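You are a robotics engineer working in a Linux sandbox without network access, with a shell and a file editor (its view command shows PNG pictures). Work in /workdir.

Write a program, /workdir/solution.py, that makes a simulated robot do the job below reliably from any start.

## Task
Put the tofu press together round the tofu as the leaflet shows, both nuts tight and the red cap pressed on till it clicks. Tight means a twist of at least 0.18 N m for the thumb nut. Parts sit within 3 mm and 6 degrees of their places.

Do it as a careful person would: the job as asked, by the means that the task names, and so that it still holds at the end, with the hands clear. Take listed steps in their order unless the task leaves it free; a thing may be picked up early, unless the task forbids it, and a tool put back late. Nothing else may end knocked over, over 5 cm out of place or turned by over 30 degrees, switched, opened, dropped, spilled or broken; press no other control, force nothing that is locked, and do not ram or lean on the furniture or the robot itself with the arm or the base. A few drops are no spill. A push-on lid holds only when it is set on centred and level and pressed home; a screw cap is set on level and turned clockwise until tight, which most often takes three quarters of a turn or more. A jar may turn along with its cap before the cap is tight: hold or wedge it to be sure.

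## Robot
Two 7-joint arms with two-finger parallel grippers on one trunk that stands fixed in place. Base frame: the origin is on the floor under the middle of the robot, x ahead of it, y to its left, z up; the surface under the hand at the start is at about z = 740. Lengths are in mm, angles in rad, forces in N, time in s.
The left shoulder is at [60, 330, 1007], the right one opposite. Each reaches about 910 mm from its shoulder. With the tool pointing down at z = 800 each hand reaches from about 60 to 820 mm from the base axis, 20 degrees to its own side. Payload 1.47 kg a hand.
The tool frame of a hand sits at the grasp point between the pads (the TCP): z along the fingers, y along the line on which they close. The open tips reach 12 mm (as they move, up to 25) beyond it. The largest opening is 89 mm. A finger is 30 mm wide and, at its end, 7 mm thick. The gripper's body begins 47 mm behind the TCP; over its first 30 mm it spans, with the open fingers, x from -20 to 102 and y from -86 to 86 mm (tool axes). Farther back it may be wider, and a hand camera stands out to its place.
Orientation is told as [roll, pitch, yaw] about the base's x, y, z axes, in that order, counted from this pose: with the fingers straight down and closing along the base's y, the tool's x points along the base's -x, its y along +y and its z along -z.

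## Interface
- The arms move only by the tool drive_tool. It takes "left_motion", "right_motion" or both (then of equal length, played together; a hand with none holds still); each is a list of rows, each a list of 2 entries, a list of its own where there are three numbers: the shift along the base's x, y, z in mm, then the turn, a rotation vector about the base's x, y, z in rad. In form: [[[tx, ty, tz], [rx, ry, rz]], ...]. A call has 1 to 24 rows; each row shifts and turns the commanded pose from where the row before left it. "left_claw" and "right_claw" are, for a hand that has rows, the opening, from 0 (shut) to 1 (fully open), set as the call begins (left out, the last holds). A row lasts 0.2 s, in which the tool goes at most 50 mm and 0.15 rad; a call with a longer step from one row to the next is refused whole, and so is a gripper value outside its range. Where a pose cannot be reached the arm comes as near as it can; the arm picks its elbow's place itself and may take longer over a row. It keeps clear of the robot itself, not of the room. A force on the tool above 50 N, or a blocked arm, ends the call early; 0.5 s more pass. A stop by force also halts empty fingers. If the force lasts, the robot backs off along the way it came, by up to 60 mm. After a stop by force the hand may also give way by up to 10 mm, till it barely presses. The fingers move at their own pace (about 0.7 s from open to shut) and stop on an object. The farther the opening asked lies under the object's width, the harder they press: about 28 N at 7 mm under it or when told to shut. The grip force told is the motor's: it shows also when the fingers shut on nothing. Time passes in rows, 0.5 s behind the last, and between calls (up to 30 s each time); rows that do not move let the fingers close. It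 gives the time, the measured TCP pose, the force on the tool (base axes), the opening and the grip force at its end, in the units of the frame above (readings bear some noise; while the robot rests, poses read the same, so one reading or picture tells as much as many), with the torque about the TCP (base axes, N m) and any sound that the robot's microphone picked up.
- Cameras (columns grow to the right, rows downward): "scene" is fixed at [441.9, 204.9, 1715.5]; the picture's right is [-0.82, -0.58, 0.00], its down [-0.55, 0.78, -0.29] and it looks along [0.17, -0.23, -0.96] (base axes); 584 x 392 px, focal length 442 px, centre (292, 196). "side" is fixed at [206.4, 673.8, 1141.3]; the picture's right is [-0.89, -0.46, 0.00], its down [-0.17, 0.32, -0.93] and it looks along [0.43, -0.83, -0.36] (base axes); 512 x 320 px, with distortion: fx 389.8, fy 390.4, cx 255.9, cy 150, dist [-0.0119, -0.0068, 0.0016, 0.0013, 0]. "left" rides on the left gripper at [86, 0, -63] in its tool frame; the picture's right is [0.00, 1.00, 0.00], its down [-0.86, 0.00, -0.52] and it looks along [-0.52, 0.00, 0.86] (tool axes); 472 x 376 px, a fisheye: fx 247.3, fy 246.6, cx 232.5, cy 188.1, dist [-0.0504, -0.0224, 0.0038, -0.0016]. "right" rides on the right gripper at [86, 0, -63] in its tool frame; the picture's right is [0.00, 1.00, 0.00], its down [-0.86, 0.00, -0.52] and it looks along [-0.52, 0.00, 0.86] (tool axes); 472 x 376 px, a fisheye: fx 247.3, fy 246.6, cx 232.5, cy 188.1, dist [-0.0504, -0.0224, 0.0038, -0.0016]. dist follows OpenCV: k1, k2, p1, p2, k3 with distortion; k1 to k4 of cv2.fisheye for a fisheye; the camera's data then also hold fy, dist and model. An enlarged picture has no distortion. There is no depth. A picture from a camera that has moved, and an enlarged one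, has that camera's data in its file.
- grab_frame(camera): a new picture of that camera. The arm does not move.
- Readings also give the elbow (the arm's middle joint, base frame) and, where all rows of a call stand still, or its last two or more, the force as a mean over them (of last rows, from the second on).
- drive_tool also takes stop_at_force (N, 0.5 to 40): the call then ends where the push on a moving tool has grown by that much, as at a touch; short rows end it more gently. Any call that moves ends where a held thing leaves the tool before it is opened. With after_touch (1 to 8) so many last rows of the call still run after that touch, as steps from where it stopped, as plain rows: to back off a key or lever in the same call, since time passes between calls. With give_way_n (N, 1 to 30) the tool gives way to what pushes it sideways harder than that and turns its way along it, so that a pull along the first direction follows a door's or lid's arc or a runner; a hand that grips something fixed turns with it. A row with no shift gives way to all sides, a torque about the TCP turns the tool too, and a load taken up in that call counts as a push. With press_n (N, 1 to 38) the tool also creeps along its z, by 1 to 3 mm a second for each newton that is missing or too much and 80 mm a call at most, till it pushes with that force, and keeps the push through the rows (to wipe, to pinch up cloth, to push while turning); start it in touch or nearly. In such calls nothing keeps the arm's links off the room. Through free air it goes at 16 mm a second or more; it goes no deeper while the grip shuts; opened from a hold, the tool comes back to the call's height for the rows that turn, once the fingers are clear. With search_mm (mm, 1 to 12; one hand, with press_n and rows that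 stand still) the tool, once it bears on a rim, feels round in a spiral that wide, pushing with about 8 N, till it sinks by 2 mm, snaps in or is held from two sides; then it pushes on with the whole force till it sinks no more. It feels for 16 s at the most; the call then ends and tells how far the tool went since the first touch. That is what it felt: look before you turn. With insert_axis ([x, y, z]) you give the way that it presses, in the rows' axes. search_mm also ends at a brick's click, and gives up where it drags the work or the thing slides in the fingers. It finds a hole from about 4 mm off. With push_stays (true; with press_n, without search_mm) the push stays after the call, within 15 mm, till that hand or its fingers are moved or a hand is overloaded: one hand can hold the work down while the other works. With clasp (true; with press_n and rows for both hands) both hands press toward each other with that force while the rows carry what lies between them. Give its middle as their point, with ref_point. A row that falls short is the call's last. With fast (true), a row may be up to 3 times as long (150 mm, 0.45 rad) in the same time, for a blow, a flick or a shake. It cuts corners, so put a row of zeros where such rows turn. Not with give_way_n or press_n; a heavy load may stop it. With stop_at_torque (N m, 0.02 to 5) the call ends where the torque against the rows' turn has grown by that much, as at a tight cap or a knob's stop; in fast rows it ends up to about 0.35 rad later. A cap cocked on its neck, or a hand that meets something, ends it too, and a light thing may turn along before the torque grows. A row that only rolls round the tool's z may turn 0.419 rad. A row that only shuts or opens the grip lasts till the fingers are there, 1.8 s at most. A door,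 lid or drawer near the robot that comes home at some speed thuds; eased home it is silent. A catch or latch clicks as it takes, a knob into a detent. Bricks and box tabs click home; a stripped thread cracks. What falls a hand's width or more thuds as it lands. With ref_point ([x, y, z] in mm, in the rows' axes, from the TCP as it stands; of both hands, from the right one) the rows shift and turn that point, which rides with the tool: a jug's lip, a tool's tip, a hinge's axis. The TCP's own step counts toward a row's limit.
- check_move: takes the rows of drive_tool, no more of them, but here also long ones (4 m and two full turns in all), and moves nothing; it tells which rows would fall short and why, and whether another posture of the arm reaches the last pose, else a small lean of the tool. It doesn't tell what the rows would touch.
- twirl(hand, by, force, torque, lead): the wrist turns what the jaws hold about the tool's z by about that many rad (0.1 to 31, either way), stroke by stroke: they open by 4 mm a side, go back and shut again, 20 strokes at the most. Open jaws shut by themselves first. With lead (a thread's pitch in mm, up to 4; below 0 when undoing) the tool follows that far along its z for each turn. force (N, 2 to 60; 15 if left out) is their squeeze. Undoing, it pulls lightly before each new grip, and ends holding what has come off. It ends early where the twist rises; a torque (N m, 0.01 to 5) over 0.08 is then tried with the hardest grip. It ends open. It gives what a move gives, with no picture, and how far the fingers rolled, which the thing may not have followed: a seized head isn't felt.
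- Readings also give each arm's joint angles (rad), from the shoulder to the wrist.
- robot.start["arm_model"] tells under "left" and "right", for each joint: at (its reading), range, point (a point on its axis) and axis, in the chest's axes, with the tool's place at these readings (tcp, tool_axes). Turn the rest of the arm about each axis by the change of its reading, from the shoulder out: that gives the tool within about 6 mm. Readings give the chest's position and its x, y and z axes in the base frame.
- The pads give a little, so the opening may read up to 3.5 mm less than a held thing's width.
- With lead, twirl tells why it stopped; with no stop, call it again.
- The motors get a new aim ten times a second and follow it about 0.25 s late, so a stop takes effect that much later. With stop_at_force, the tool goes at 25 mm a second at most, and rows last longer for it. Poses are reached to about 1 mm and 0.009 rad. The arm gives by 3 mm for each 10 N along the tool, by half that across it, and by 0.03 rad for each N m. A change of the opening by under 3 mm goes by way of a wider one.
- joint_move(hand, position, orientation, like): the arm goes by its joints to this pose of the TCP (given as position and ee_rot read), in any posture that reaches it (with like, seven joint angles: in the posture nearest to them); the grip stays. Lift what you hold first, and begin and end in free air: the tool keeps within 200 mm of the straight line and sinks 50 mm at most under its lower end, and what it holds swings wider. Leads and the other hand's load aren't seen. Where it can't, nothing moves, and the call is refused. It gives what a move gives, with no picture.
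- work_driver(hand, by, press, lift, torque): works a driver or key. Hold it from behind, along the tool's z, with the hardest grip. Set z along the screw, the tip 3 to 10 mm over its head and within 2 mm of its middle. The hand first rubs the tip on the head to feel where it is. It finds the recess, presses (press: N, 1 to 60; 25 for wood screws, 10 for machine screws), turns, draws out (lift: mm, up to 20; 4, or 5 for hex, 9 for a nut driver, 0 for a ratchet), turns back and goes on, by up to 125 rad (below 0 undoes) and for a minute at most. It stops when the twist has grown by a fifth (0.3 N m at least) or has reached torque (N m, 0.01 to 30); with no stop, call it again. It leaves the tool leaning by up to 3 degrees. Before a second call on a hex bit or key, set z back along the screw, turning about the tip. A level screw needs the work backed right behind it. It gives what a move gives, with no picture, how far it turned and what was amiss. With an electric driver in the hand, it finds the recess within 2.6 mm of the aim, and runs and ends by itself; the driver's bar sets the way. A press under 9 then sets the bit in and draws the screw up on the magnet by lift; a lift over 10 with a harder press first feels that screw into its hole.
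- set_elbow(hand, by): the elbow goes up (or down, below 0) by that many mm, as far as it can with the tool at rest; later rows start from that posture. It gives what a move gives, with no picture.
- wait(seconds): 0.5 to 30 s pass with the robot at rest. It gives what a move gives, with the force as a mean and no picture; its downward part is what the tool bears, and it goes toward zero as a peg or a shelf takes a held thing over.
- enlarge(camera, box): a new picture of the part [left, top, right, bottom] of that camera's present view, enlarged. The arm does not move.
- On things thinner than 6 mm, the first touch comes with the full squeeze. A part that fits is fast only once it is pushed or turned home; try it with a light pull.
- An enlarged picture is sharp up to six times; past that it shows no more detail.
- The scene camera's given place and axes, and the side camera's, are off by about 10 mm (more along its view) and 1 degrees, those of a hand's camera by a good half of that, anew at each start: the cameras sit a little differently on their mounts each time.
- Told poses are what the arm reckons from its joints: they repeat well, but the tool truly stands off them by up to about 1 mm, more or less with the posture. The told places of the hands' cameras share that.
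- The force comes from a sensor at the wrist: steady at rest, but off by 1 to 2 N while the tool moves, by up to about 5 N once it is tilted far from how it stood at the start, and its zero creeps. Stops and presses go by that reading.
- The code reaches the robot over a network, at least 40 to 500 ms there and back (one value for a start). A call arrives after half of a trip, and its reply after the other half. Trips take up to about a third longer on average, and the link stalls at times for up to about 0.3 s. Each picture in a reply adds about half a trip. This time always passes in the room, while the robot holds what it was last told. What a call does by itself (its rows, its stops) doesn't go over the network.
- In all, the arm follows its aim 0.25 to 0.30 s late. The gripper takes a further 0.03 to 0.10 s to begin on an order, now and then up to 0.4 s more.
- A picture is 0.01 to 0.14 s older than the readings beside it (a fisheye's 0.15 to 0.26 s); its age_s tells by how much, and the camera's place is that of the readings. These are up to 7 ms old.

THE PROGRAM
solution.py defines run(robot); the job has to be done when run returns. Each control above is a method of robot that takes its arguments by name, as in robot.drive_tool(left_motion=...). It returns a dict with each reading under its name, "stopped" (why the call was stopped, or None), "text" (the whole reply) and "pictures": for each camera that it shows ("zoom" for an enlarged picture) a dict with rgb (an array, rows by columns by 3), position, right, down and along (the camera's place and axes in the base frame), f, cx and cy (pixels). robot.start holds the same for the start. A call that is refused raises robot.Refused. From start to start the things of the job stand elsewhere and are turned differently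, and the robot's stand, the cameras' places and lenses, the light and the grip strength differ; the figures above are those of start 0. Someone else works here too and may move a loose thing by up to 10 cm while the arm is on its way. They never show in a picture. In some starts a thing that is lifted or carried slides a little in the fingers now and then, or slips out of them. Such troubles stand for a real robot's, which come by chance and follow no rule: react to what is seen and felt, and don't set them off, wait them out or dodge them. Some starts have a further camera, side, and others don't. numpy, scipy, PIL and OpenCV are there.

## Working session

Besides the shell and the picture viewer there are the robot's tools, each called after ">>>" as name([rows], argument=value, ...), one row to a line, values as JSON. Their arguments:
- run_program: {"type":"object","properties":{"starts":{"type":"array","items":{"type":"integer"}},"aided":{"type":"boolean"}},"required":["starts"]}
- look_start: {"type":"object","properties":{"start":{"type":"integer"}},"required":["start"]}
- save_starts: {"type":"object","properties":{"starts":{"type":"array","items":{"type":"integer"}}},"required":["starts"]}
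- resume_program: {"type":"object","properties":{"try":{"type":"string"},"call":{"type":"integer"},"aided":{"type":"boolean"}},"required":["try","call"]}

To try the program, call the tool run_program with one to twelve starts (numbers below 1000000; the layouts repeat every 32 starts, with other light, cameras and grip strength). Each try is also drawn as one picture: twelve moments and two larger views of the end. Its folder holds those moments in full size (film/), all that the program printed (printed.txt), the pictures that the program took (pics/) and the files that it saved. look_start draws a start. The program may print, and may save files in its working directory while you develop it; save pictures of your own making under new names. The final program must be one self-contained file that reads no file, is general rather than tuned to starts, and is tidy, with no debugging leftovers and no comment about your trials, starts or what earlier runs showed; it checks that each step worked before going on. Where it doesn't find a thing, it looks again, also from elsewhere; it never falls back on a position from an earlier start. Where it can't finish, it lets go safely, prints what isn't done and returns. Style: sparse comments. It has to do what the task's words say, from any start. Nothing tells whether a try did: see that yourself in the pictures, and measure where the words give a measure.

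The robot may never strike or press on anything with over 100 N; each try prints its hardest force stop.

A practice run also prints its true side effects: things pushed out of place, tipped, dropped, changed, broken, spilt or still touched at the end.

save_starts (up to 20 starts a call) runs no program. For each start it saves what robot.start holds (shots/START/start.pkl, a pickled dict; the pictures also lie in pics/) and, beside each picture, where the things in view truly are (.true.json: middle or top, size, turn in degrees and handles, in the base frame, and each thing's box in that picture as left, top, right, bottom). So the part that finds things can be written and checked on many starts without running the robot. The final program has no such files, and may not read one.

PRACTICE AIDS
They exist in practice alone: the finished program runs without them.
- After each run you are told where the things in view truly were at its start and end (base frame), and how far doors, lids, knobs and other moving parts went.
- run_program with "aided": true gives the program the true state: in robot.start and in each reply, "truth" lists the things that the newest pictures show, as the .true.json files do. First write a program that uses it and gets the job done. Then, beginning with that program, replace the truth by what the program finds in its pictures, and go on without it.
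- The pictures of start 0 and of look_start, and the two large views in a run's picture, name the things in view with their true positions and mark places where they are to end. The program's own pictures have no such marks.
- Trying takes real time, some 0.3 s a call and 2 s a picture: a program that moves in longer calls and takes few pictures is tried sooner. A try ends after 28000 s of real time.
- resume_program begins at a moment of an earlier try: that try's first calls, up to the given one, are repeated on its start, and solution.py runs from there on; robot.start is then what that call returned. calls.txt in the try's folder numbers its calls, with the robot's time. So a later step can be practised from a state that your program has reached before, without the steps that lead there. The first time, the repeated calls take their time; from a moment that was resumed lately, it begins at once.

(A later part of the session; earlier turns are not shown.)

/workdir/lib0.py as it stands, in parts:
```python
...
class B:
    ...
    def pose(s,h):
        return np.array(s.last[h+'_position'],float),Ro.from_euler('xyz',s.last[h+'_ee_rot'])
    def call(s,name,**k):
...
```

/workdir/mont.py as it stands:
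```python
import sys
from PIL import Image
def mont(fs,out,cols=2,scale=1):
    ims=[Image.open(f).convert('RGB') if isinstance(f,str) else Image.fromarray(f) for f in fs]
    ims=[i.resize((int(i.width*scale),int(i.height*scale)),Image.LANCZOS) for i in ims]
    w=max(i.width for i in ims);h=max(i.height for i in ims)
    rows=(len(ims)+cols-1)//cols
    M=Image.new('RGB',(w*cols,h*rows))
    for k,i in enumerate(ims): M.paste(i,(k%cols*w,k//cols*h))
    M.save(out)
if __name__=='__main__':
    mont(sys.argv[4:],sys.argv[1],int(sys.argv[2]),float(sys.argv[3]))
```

View /workdir/t/a.png

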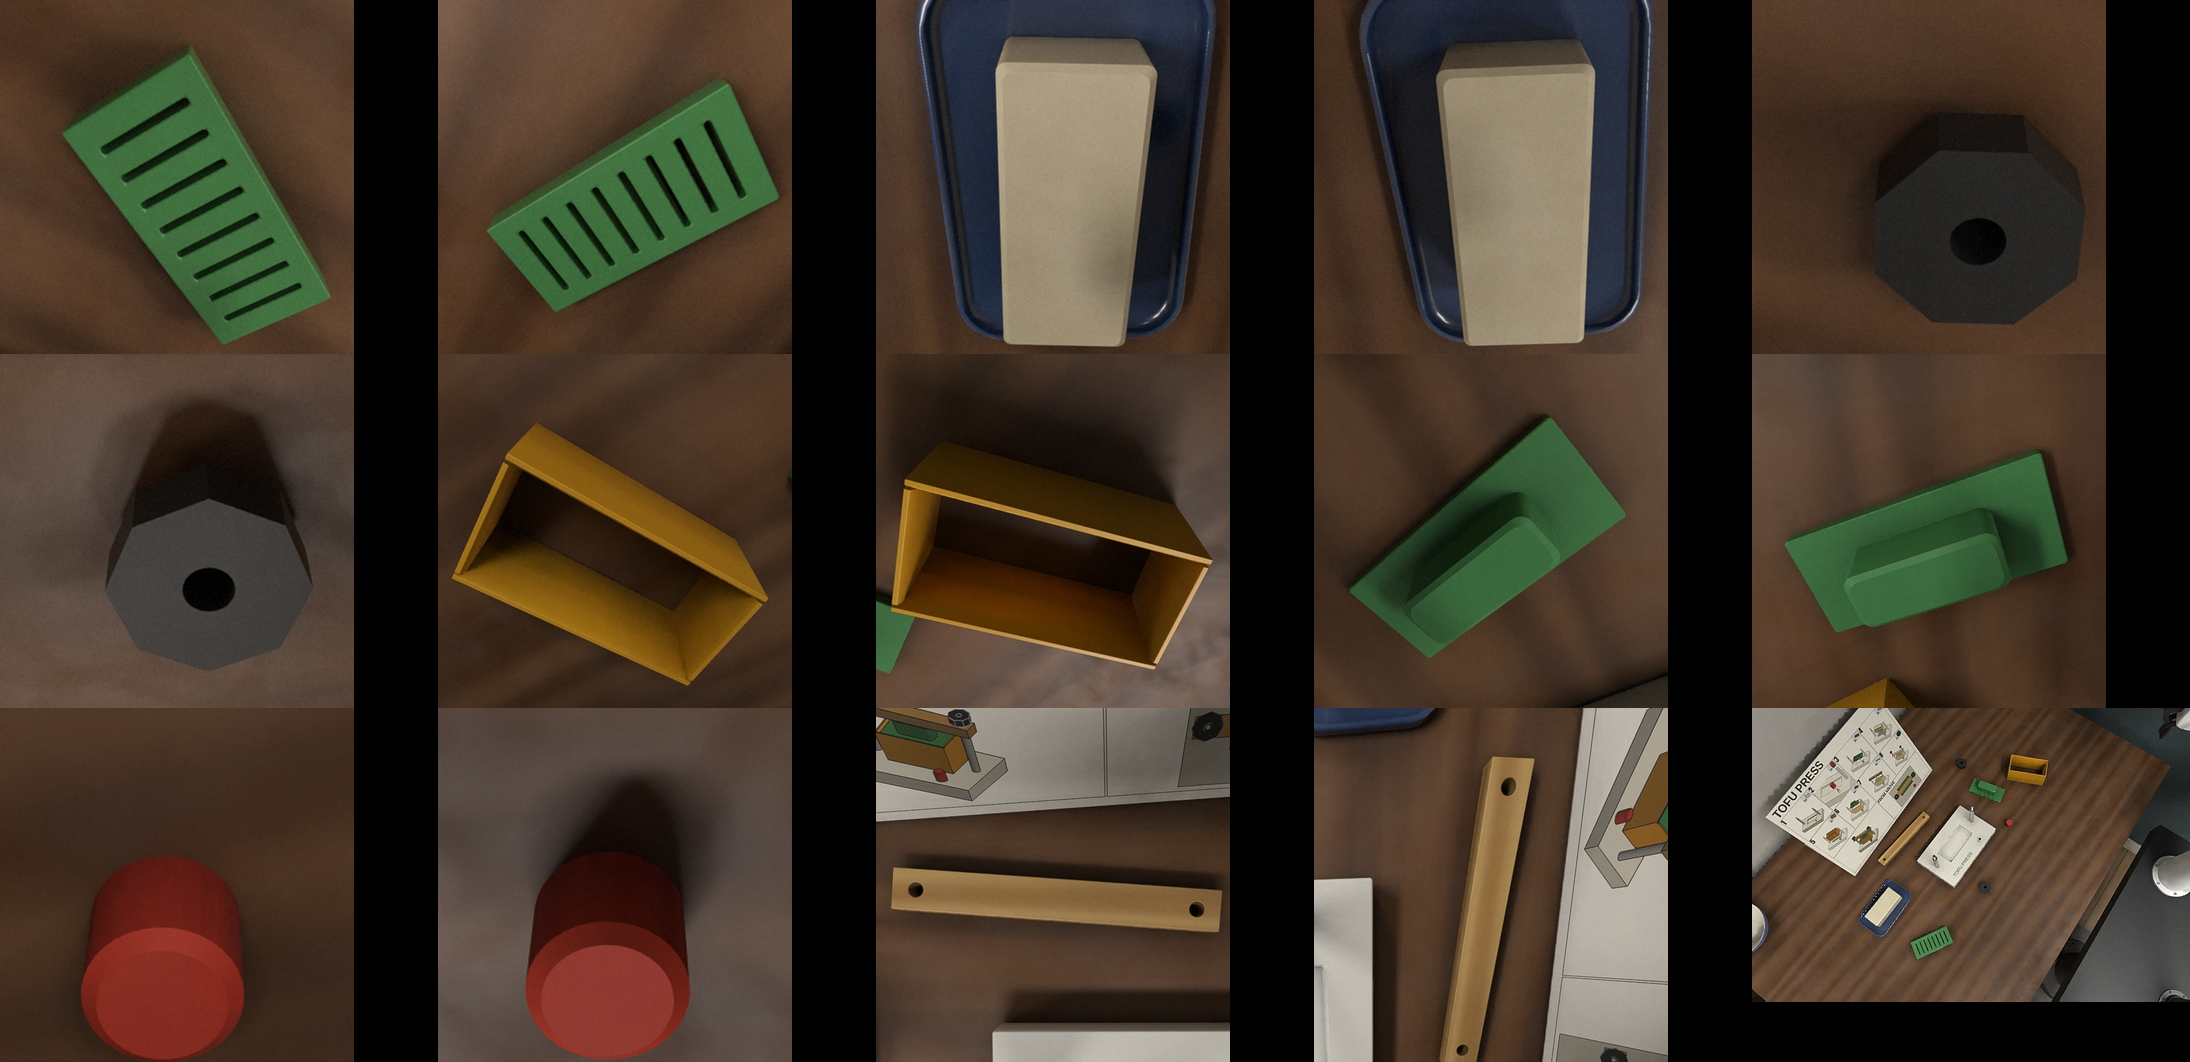

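```bash
cd /workdir; mkdir -p src; cat > src/a_geom.py <<'E'
# ---------------------------------------------------------------- geometry

def frame(xyz=(0, 0, 0), rotvec=(0, 0, 0)):
    T = np.eye(4)
    T[:3, :3] = cv2.Rodrigues(np.array(rotvec, float))[0]
    T[:3, 3] = xyz
    return T


def flat(x, y, z, yaw=0.0):
    return frame((x, y, z), (0, 0, yaw))


def inv(T):
    out = np.eye(4)
    out[:3, :3] = T[:3, :3].T
    out[:3, 3] = -T[:3, :3].T @ T[:3, 3]
    return out


def apply(T, points):
    return np.asarray(points, float) @ T[:3, :3].T + T[:3, 3]


def shifted(T, by):
    out = T.copy()
    out[:3, 3] += by
    return out


def raised(T, dz):
    return shifted(T, (0, 0, dz))


def turn_of(T):
    return Rotation.from_matrix(T[:3, :3]).as_rotvec()


def yaw_of(T):
    return math.atan2(T[1, 0], T[0, 0])


def wrap(angle, period=2 * PI):
    return (angle + period / 2) % period - period / 2


def unit(v):
    return v / np.maximum(norm(v, axis=-1, keepdims=True), 1e-9)


def rect(length, width, x=0.0, y=0.0, cut=0.0):
    a, b = length / 2, width / 2
    if cut:
        half = np.array([(a, cut - b), (a, b - cut), (a - cut, b), (cut - a, b)])
    else:
        half = np.array([(a, -b), (a, b)])
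    return np.vstack([half, -half]) + (x, y)


def disc(diameter, x=0.0, y=0.0, sides=32):
    t = (np.arange(sides) + 0.5) * 2 * PI / sides
    return np.c_[np.cos(t), np.sin(t)] * diameter / 2 / math.cos(PI / sides) + (x, y)


class Shape:
    """Convex solids, and points on the edges by which a camera can follow them."""

    def __init__(self, step=2.5):
        self.step = step
        self.solids, self.corners = [], []
        self.edges = np.zeros((0, 13))

    def edge(self, a, b, n1, n2, crease):
        count = max(1, int(norm(b - a) / self.step + 0.37))
        points = a + np.outer((np.arange(count) + 0.5) / count, b - a)
        rest = np.tile(np.r_[unit(b - a), n1, n2, crease], (count, 1))
        self.edges = np.vstack([self.edges, np.c_[points, rest]])

    def solid(self, *levels, crease=False, outline=True, opaque=True):
        """A solid through (outline, height) levels, from the bottom up."""
        rings = [np.c_[ring, np.full(len(ring), z)] for ring, z in levels]
        count = len(rings[0])
        faces = [np.tile(-UP, (count, 1))]
        faces += [unit(np.cross(np.roll(a, -1, 0) - a, b - a)) for a, b in zip(rings, rings[1:])]
        faces += [np.tile(UP, (count, 1))]
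        for k, ring in enumerate(rings if outline else []):
            for i in range(count):
                self.edge(ring[i], ring[(i + 1) % count], faces[k][i], faces[k + 1][i], crease)
                if k + 1 < len(rings):
                    self.edge(ring[i], rings[k + 1][i], faces[k + 1][i - 1], faces[k + 1][i], False)
        if opaque:
            normals = np.vstack([-UP, *faces[1:-1], UP])
            through = np.vstack([rings[0][0], *rings[:-1], rings[-1][0]])
            self.solids.append((normals, (normals * through).sum(1)))
        if outline:
            self.corners.append(np.vstack(rings))
        return self

    def prism(self, ring, bottom, top, **options):
        return self.solid((ring, bottom), (ring, top), **options)

    def mark(self, ring, z, facing=1):
        """The rim of a hole in a level face."""
        ring = np.c_[ring, np.full(len(ring), z)]
        for a, b in zip(ring, np.roll(ring, -1, 0)):
            self.edge(a, b, UP * facing, UP * facing, True)
        return self

    def hides(self, points, eye, grow):
        hidden = np.zeros(len(points), bool)
        for normals, offsets in self.solids:
            room = offsets + grow - points @ normals.T
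            rate = (eye - points) @ normals.T
            rate[np.abs(rate) < 1e-9] = 1e-9
            t = room / rate
            enter = np.maximum(np.where(rate < 0, t, 0).max(1), 0)
            leave = np.minimum(np.where(rate > 0, t, 1).min(1), 1)
            hidden |= enter < leave
        return hidden

    def facing(self, eye):
        """Indices of the edge points that show from the eye."""
        e = self.edges
        ray = unit(eye - e[:, :3])
        a, b = (ray * e[:, 6:9]).sum(1), (ray * e[:, 9:12]).sum(1)
        index = np.flatnonzero((a * b < 0) | ((np.minimum(a, b) > 0.1) & (e[:, 12] > 0)))
        return index[~self.hides(e[index, :3], eye, -0.05)]
E
cat > t/meas.py <<'E'
import math,cv2,pickle,numpy as np,sys
from numpy.linalg import norm
from scipy.spatial.transform import Rotation
PI=math.pi;UP=np.array([0,0,1.])
exec(open('src/a_geom.py').read())
sys.path.insert(0,'.')
from mont import mont
np.set_printoptions(precision=2,suppress=True,linewidth=150)
class V:
    def __init__(s,l):
        p=l['pic'];s.rgb=p['rgb'];s.img=cv2.GaussianBlur(p['rgb'].astype(np.float32),(0,0),0.9);s.hand=l['cam']
        s.T=np.eye(4);s.T[:3,:3]=Rotation.from_matrix(np.c_[p['right'],p['down'],p['along']]).as_matrix();s.T[:3,3]=p['position']
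        s.f=p['f'];s.c=np.array([p['cx'],p['cy']])-0.5;s.l=l
    def proj(s,q): return q[:,:2]/q[:,2:]*s.f+s.c
def search(v,u,n,R):
    t=np.linspace(-R,R,41)
    xy=(u[:,None]+n[:,None]*t[None,:,None]).astype(np.float32)
    d=(n[:,None]*max(0.7,R/20)).astype(np.float32)
    g=norm(cv2.remap(v.img,xy+d,None,cv2.INTER_CUBIC)-cv2.remap(v.img,xy-d,None,cv2.INTER_CUBIC),axis=2)
    pk=np.zeros_like(g);pk[:,1:-1]=(g[:,1:-1]>=g[:,:-2])&(g[:,1:-1]>g[:,2:])
    sc=pk*g*np.exp(-(t/R)**2)
    k=np.clip(sc.argmax(1),1,39);i=np.arange(len(u))
    a,b,c=g[i,k-1],g[i,k],g[i,k+1]
    off=t[k]+(t[1]-t[0])*np.clip(0.5*(a-c)/np.minimum(a-2*b+c,-1e-6),-1,1)
    return off,sc.max(1)>5
def measure(views,make,dims,free,pose,cal,freecal,reach=(8,6,4,3,2,1.5,1,1,.8,.8),draw=None,freepose=(0,1,2,5),dimfrom=3):
    hands=list(cal);
    x=np.r_[np.zeros(6),np.concatenate([cal[h] for h in hands]),[dims[k] for k in free]]
    o=6+6*len(hands)
    def build(x): return make(**{**dims,**dict(zip(free,x[o:]))})
    def M(x,v):
        c=x[6+6*hands.index(v.hand):][:6]
        return inv(v.T@frame(c[:3],c[3:]/1000))@pose@frame(x[:3],x[3:6]/1000)
    for it,R in enumerate(reach):
        idx=list(freepose)+(list(range(6,o)) if freecal else [])+(list(range(o,len(x))) if it>=dimfrom else [])
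        S=build(x);xs=[x+1e-4*np.eye(len(x))[j] for j in idx];Ss=[build(y) if j>=o else S for y,j in zip(xs,idx)]
        Js=[];rs=[];ims=[]
        for v in views:
            T=M(x,v);I=S.facing(inv(T)[:3,3]);e=S.edges[I]
            q=apply(T,e[:,:3]);u=v.proj(q);d=unit(v.proj(apply(T,e[:,:3]+.1*e[:,3:6]))-u);n=np.c_[-d[:,1],d[:,0]]
            sc=v.f/np.median(q[:,2])
            off,ok=search(v,u,n,max(R*sc,2.0));ok&=(u.min(1)>4)&(u.max(1)<467)
            J=np.stack([((v.proj(apply(M(y,v),s.edges[I,:3]))-u)*n).sum(1)/1e-4 for y,s in zip(xs,Ss)],1)
            Js.append(J[ok]/sc);rs.append(off[ok]/sc)
            if draw and it==len(reach)-1:
                im=cv2.resize(v.rgb,None,fx=2,fy=2,interpolation=cv2.INTER_CUBIC)
                for p,k,f in zip(u,ok,off/sc): cv2.circle(im,tuple(np.round((p+.5)*2-.5).astype(int).tolist()),1,(0,255,255) if k and abs(f)<.4 else (255,0,255),-1)
                ims.append(im)
        J=np.vstack(Js);r=np.concatenate(rs);dx=np.zeros(len(idx))
        for k in range(6):
            w=1/(1+((r-J@dx)/(R*.3))**2)**2
            dx=np.linalg.solve(J.T@(J*w[:,None])+.01*np.eye(len(idx)),J.T@(w*r))
        x[idx]+=dx
    P=pose@frame(x[:3],x[3:6]/1000)
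    print('pose',P[:3,3],round(math.degrees(yaw_of(P)),2),x[3:5],'mad',np.array([np.median(abs(r)) for r in rs]))
    print({k:round(v,2) for k,v in zip(free,x[o:].tolist())})
    cal={h:x[6+6*i:12+6*i] for i,h in enumerate(hands)}
    if freecal: print(cal)
    if draw: mont([ims[i] for i in draw],'t/a.png',2)
    return P,cal,{**dims,**dict(zip(free,x[o:]))}
def base(L,W,H,ry,rl,rw,px,py,pd,sh,sd,top,sx,sy,sz,so,si):
    s=Shape().prism(rect(L,W),0,H).mark(rect(rl,rw,0,ry),H)
    for k in(-1,1):
        s.prism(disc(pd,k*px,py,16),H,sh).prism(disc(sd,k*px,py,16),sh,top)
    return s.prism(disc(so,sx,sy,16),H,sz).mark(disc(si,sx,sy,16),sz)
L4=pickle.load(open('runs/004_start0/log.pkl','rb'));L5=pickle.load(open('runs/005_start0/log.pkl','rb'))
if __name__=='__main__':
    vl=[V(l) for l in L4 if l['tag']=='base'];vr=[V(l) for l in L5 if l['tag']=='base']
    d=dict(L=220,W=135,H=26,ry=12,rl=110,rw=51,px=88,py=12,pd=14,sh=110,sd=8,top=135,sx=52,sy=-42,sz=36,so=12,si=7)
    box=lambda L,W,H,**k:Shape().prism(rect(L,W),0,H)
    out={}
    for h,vs in(('left',vl),('right',vr)):
        P,cal,d1=measure(vs,box,d,['H'],flat(645,-30,740,-PI/2),{h:np.zeros(6)},True,reach=(14,12,10,8,5,3,2,1.5))
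        P,cal,d2=measure(vs,base,d1,list(d)[2:],P,cal,True,reach=(5,5,4,4,3,3,2,2,1.5,1.5,1.2),draw=[0,4],dimfrom=0)
        out.update(cal)
    pickle.dump((out,d2),open('t/cal0.pkl','wb'))
E
time python3 t/meas.py
```

```text
pose [645.14 -29.27 742.57] -89.9 [0. 0.] mad [0.16 0.1  0.1  0.14 0.14 0.14 0.06 0.1 ]
{'H': 25.73}
{'left': array([ -5.89,  -3.77,  -2.56,   1.27,  -1.81, -12.48])}
pose [645.11 -29.26 742.89] -89.91 [0. 0.] mad [0.18 0.16 0.13 0.12 0.16 0.17 0.09 0.15]
{'H': 25.38, 'ry': 9.59, 'rl': 109.89, 'rw': 47.34, 'px': 87.85, 'py': 7.98, 'pd': 13.61, 'sh': 108.0, 'sd': 7.89, 'top': 138.53, 'sx': 51.01, 'sy': -41.89, 'sz': 28.08, 'so': 9.41, 'si': 9.78}
{'left': array([ -5.78,  -3.74,  -2.53,   1.2 ,  -2.22, -12.36])}
pose [645.02 -30.4  743.11] -90.29 [0. 0.] mad [0.15 0.09 0.07 0.08 0.14 0.14 0.08 0.12]
{'H': 27.07}
{'right': array([ 3.31, -8.95,  5.59,  1.4 , -9.51,  2.72])}
pose [644.92 -30.43 743.92] -90.17 [0. 0.] mad [0.2  0.13 0.13 0.11 0.18 0.16 0.12 0.15]
{'H': 26.13, 'ry': 9.64, 'rl': 110.02, 'rw': 47.25, 'px': 88.24, 'py': 8.19, 'pd': 13.74, 'sh': 108.26, 'sd': 7.88, 'top': 130.49, 'sx': 52.04, 'sy': -42.04, 'sz': 28.34, 'so': 9.73, 'si': 10.35}
{'right': array([ 3.35, -8.63,  5.81,  2.31, -9.4 ,  0.48])}
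real	0m8.090s
user	0m10.247s
sys	0m0.284s
```

View /workdir/t/a.png

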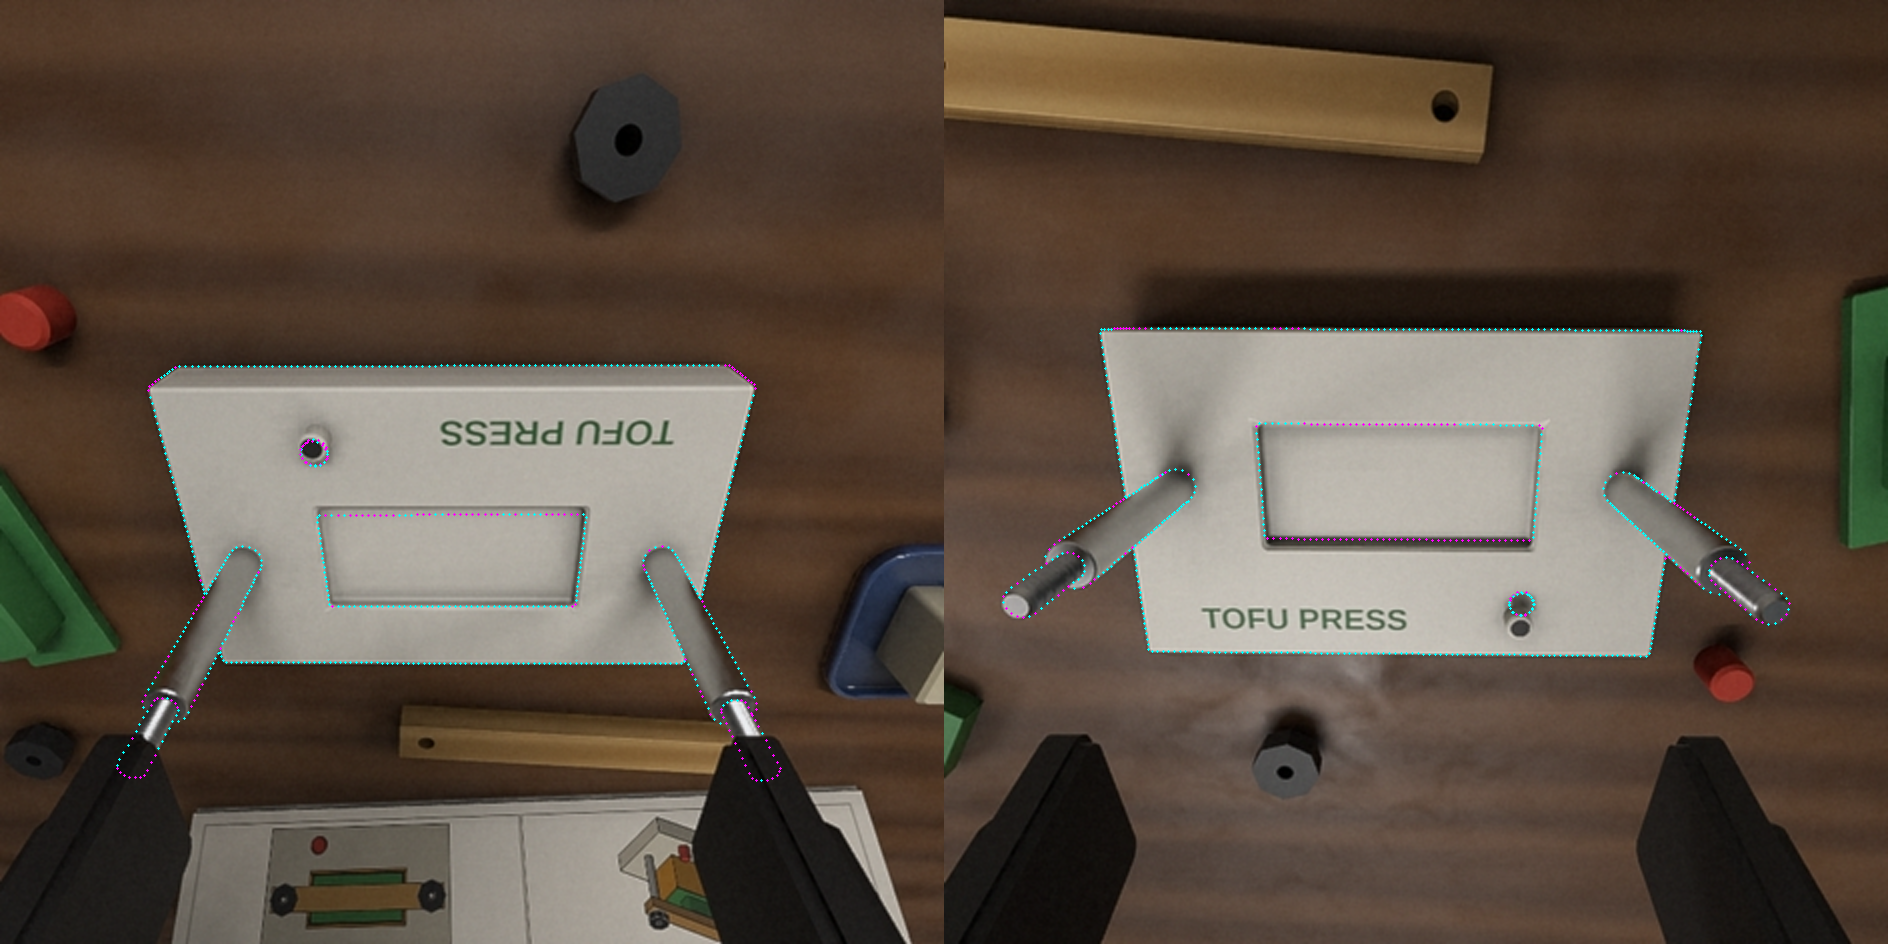

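```bash
cd /workdir; cat > t/meas2.py <<'E'
import sys;sys.path.insert(0,'t')
from meas import *
vl=[V(l) for l in L4 if l['tag']=='base'];vr=[V(l) for l in L5 if l['tag']=='base']
cal,_=pickle.load(open('t/cal0.pkl','rb'))
def cb(L,W,z0,z1,c,s=None,**k): return (s or Shape()).solid((rect(L-2*c,W-2*c,cut=c*.3),z0),(rect(L,W,cut=c),z0+c),(rect(L,W,cut=c),z1-c),(rect(L-2*c,W-2*c,cut=c*.3),z1),**k)
def base(L,W,H,c,px,py,pd,sh,sd,top,sx,sy,sz,si):
    s=cb(L,W,0,H,c)
    for k in(-1,1):
        s.prism(disc(pd,k*px,py,16),H,sh).prism(disc(sd,k*px,py,16),sh,top)
    return s.mark(disc(si,sx,sy,32),sz)
d=dict(L=220,W=135,H=27,c=.7,px=88,py=8,pd=14,sh=108,sd=8,top=135,sx=52,sy=-42,sz=38,si=7)
out={}
for h,vs in(('left',vl),('right',vr)):
    P,c,d1=measure(vs,base,d,['H','c'],flat(645,-30,742,-PI/2),{h:cal[h]},True,reach=(5,3,2,1.5,1.5,1.2),dimfrom=0)
    P[2,3]=740
    P,c,d1=measure(vs,base,d,[k for k in d if k!='c'],P,c,True,reach=(5,3,2,1.5,1.5,1.2,1.2),dimfrom=1,freepose=(0,1,5))
    out.update(c)
cal=out;pickle.dump(cal,open('t/cal1.pkl','wb'))
def go(tag,make,d,free,pose,**k):
    print('==',tag);vs=[V(l) for l in L5 if l['tag']==tag]
    return measure(vs,make,d,free or list(d),flat(*pose[:3],math.radians(pose[3])),cal,False,reach=(3,2,2,2,1.5,1,1,.8,.8),dimfrom=2,freepose=(0,1,5),draw=range(len(vs)),**k)
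import shutil
from PIL import Image
ims=[]
def keep(i=0): ims.append(np.array(Image.open('t/a.png'))[i//2*944:i//2*944+944,i%2*944:i%2*944+944])
go('drain grid',lambda L,W,H,p,sl,sw:[s:=Shape().prism(rect(L,W),0,H)]+[s.mark(rect(sw,sl,(i-3.5)*p),H) for i in range(8)] and s,dict(L=108,W=49,H=16,p=12,sl=33,sw=3),None,(537,242,740,60));keep()
go('firm tofu block',lambda L,W,H,c:cb(L,W,0,H,c),dict(L=104,W=45,H=36,c=2),None,(707,241,744,-91));keep(1)
go('tofu mould',lambda L,W,H,l,w:Shape().prism(rect(L,W),0,H,crease=True).mark(rect(l,w),H),dict(L=117,W=58,H=58,l=112,w=53),None,(608,-365,740,25));keep()
go('press plate',lambda L,W,H,l,w,t,c:Shape().prism(rect(L,W),0,H).solid((rect(l,w,cut=3),H),(rect(l,w,cut=3),t-c),(rect(l-2*c,w-2*c,cut=2),t),crease=True),dict(L=108,W=49,H=6,l=60,w=22,t=34,c=2),None,(678,-241,740,13));keep(3)
go('cross bar',lambda L,W,H,x,d:Shape().prism(rect(L,W),0,H).mark(disc(d,x),H).mark(disc(d,-x),H),dict(L=206,W=26,H=16,x=88,d=10),None,(792,43,740,86))
go('thumb nut',lambda D,H,d:Shape(1).prism(disc(D,sides=8),0,H,crease=True).mark(disc(d),H),dict(D=31.4,H=18,d=8.5),None,(503,26,740,-142+22.5));keep()
go('spout cap',lambda D,H,c:Shape(1).solid((disc(D),0),(disc(D),H-c),(disc(D-2*c),H),crease=True),dict(D=20,H=20,c=2),None,(557,-185,740,0));keep(2)
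mont(ims,'t/a.png',3,.6)
E
time python3 t/meas2.py
```

```text
pose [645.13 -29.28 741.38] -89.92 [0. 0.] mad [0.17 0.12 0.13 0.13 0.16 0.18 0.08 0.14]
{'H': 28.24, 'c': 1.29}
{'left': array([ -5.91,  -3.82,  -2.61,   0.99,  -1.83, -12.08])}
pose [645.12 -29.21 740.  ] -89.89 [0. 0.] mad [0.2  0.08 0.12 0.09 0.15 0.17 0.11 0.14]
{'L': 219.38, 'W': 134.65, 'H': 29.27, 'px': 87.77, 'py': 7.96, 'pd': 13.61, 'sh': 110.82, 'sd': 7.9, 'top': 132.83, 'sx': 51.76, 'sy': -42.15, 'sz': 39.33, 'si': 5.56}
{'left': array([ -5.78,  -3.87,  -2.25,   0.91,  -2.05, -12.61])}
pose [644.93 -30.4  740.07] -90.17 [0. 0.] mad [0.22 0.1  0.12 0.14 0.16 0.16 0.12 0.16]
{'H': 31.24, 'c': 1.36}
{'right': array([ 3.47, -8.09,  5.99,  4.29, -9.87,  0.39])}
pose [644.87 -30.44 740.  ] -90.12 [0. 0.] mad [0.18 0.09 0.11 0.12 0.16 0.16 0.09 0.14]
{'L': 219.12, 'W': 134.44, 'H': 30.98, 'px': 87.93, 'py': 8.13, 'pd': 13.7, 'sh': 112.13, 'sd': 7.87, 'top': 134.29, 'sx': 52.07, 'sy': -40.96, 'sz': 40.64, 'si': 8.02}
{'right': array([ 3.33, -8.43,  6.54,  3.25, -9.29, -0.22])}
== drain grid
pose [537.18 242.11 740.  ] 59.9 [0. 0.] mad [0.07 0.05 0.2  0.06 0.09]
{'L': 107.67, 'W': 48.89, 'H': 15.67, 'p': 11.96, 'sl': 33.86, 'sw': 2.93}
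== firm tofu block
pose [707.43 241.29 744.  ] -90.93 [0. 0.] mad [0.58 0.04 0.07 0.1  0.05]
{'L': 103.8, 'W': 45.01, 'H': 36.31, 'c': 2.24}
== tofu mould
pose [ 607.38 -365.22  740.  ] 24.99 [0. 0.] mad [0.15 0.12 0.05 0.12 0.09]
{'L': 116.85, 'W': 57.88, 'H': 59.0, 'l': 112.6, 'w': 53.46}
== press plate
pose [ 677.99 -242.23  740.  ] 13.12 [0. 0.] mad [0.06 0.16 0.13 0.15 0.15]
{'L': 107.41, 'W': 48.57, 'H': 8.92, 'l': 59.68, 'w': 23.99, 't': 35.08, 'c': 1.94}
== cross bar
pose [792.38  41.47 740.  ] 85.61 [0. 0.] mad [0.09 0.11 0.13 0.12 0.17]
{'L': 205.84, 'W': 25.54, 'H': 16.19, 'x': 88.13, 'd': 9.36}
== thumb nut
pose [503.08  26.94 740.  ] -119.4 [0. 0.] mad [0.33 0.15 0.08 0.07]
{'D': 31.4, 'H': 17.67, 'd': 8.55}
== spout cap
pose [ 557.18 -185.36  740.  ] 0.1 [0. 0.] mad [0.28 0.12 0.12 0.12]
{'D': 19.9, 'H': 21.01, 'c': 1.97}
real	0m21.793s
user	0m22.990s
sys	0m0.244s
```

View /workdir/t/a.png

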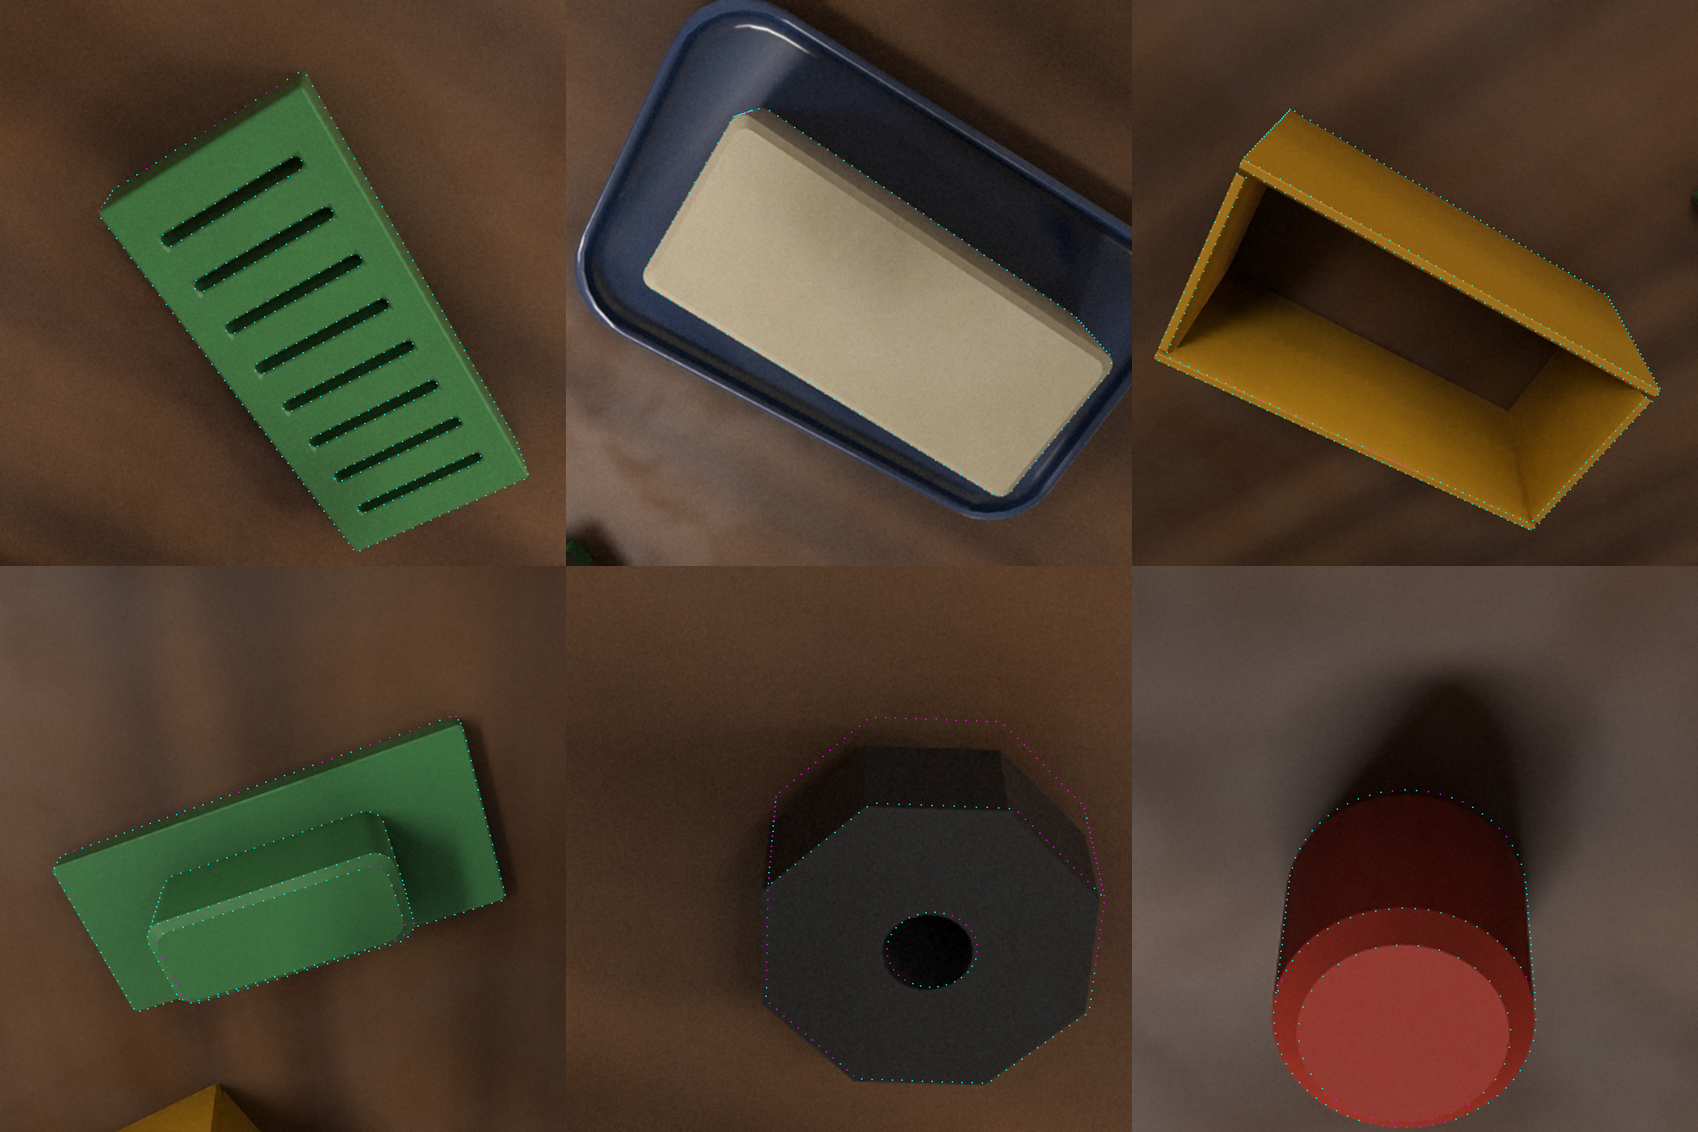

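```bash
cd /workdir; cat > t/grip.py <<'E'
import sys;sys.path.insert(0,'t')
from meas import *
R0=np.diag([-1.,1,-1,1])
def tool(l,h):
    s=l['state'];return frame(s[h+'_position'],Rotation.from_euler('xyz',s[h+'_ee_rot']).as_rotvec())@R0
for h in('left','right'):
    M=[inv(tool(l,h))@V(l).T for l in L5 if l['cam']==h]
    print(h,np.mean([m[:3,3] for m in M],0),np.std([m[:3,3] for m in M],0),np.mean([m[:3,2] for m in M],0).tolist(),np.mean([m[:3,0] for m in M],0).tolist())
def tip(w): return 12-42.04+55*math.cos(math.asin((w/2-9)/55))
def boxes(w):
    t=tip(w);B=[(-26,26,-52,52,-85,-47),(-38,38,-52,52,-150,-85),(-58,-30,-20,20,-130,-85),(74,110,-17,17,-96,-57),(30,80,-7,7,-130,-85)]
    for s in(-1,1):
        for x,y0,y1,z0,z1 in((16,0,7,t-15,t),(16,0,12,t-40,t-15),(16,0,24,t-62,t-40),(8,0,42,t-100,t-62)):
            B.append((-x,x,*sorted((s*(w/2+y0),s*(w/2+y1))),z0,z1))
    return B
cal=pickle.load(open('t/cal1.pkl','rb'))
ims=[]
for i in(1,3,4,5):
    l=L4[i];v=V(l);T=tool(l,'left');w=l['state']['left_width']
    im=(255*(v.rgb/255.)**.6).astype(np.uint8);k=3;im=cv2.resize(im,None,fx=k,fy=k,interpolation=cv2.INTER_CUBIC)
    C=v.T@frame(cal['left'][:3],cal['left'][3:]/1000) if i>3 else v.T
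    for b in boxes(w)[(5 if i>3 else 0):]:
        P=np.array([[x,y,z] for x in b[:2] for y in b[2:4] for z in b[4:]],float);q=apply(inv(C)@T,P)
        if i>3:
            p=l['pic'];u=cv2.fisheye.projectPoints(q[None],np.zeros(3),np.zeros(3),np.array([[p['f'],0,p['cx']],[0,p['fy'],p['cy']],[0,0,1]]),np.array(p['dist']))[0][0]
        else: u=v.proj(q)+OFF if 'OFF' in dir() else v.proj(q)
        if i==1 and 'OFF' not in dir(): OFF=np.array([252.7-v.proj(apply(inv(C)@T,[[0,0,0]]))[0,0],float(sys.argv[1])]);u=u+OFF
        for a in range(8):
            for c in(1,2,4):
                if not a&c: cv2.line(im,tuple((u[a]*k).astype(int).tolist()),tuple((u[a|c]*k).astype(int).tolist()),(0,255,255),1)
    ims.append(im[240:960,480:1200] if i<4 else im[700:,350:1070])
mont(ims,'t/a.png',2)
E
python3 t/grip.py 0
```

```text
left [ 86.19  -0.07 -63.3 ] [0.43 0.41 0.17] [-0.5169743059397299, -0.0004594687149268069, 0.8560000648875291] [-0.00066239146849882, 0.9999993014252685, 0.00013670439380085553]
right [ 86.25  -0.07 -63.48] [0.35 0.34 0.19] [-0.5172459128766027, -0.0005511192790432816, 0.8558360344548819] [-0.0008898188408050382, 0.9999989623889941, 0.00010607309525144357]
```

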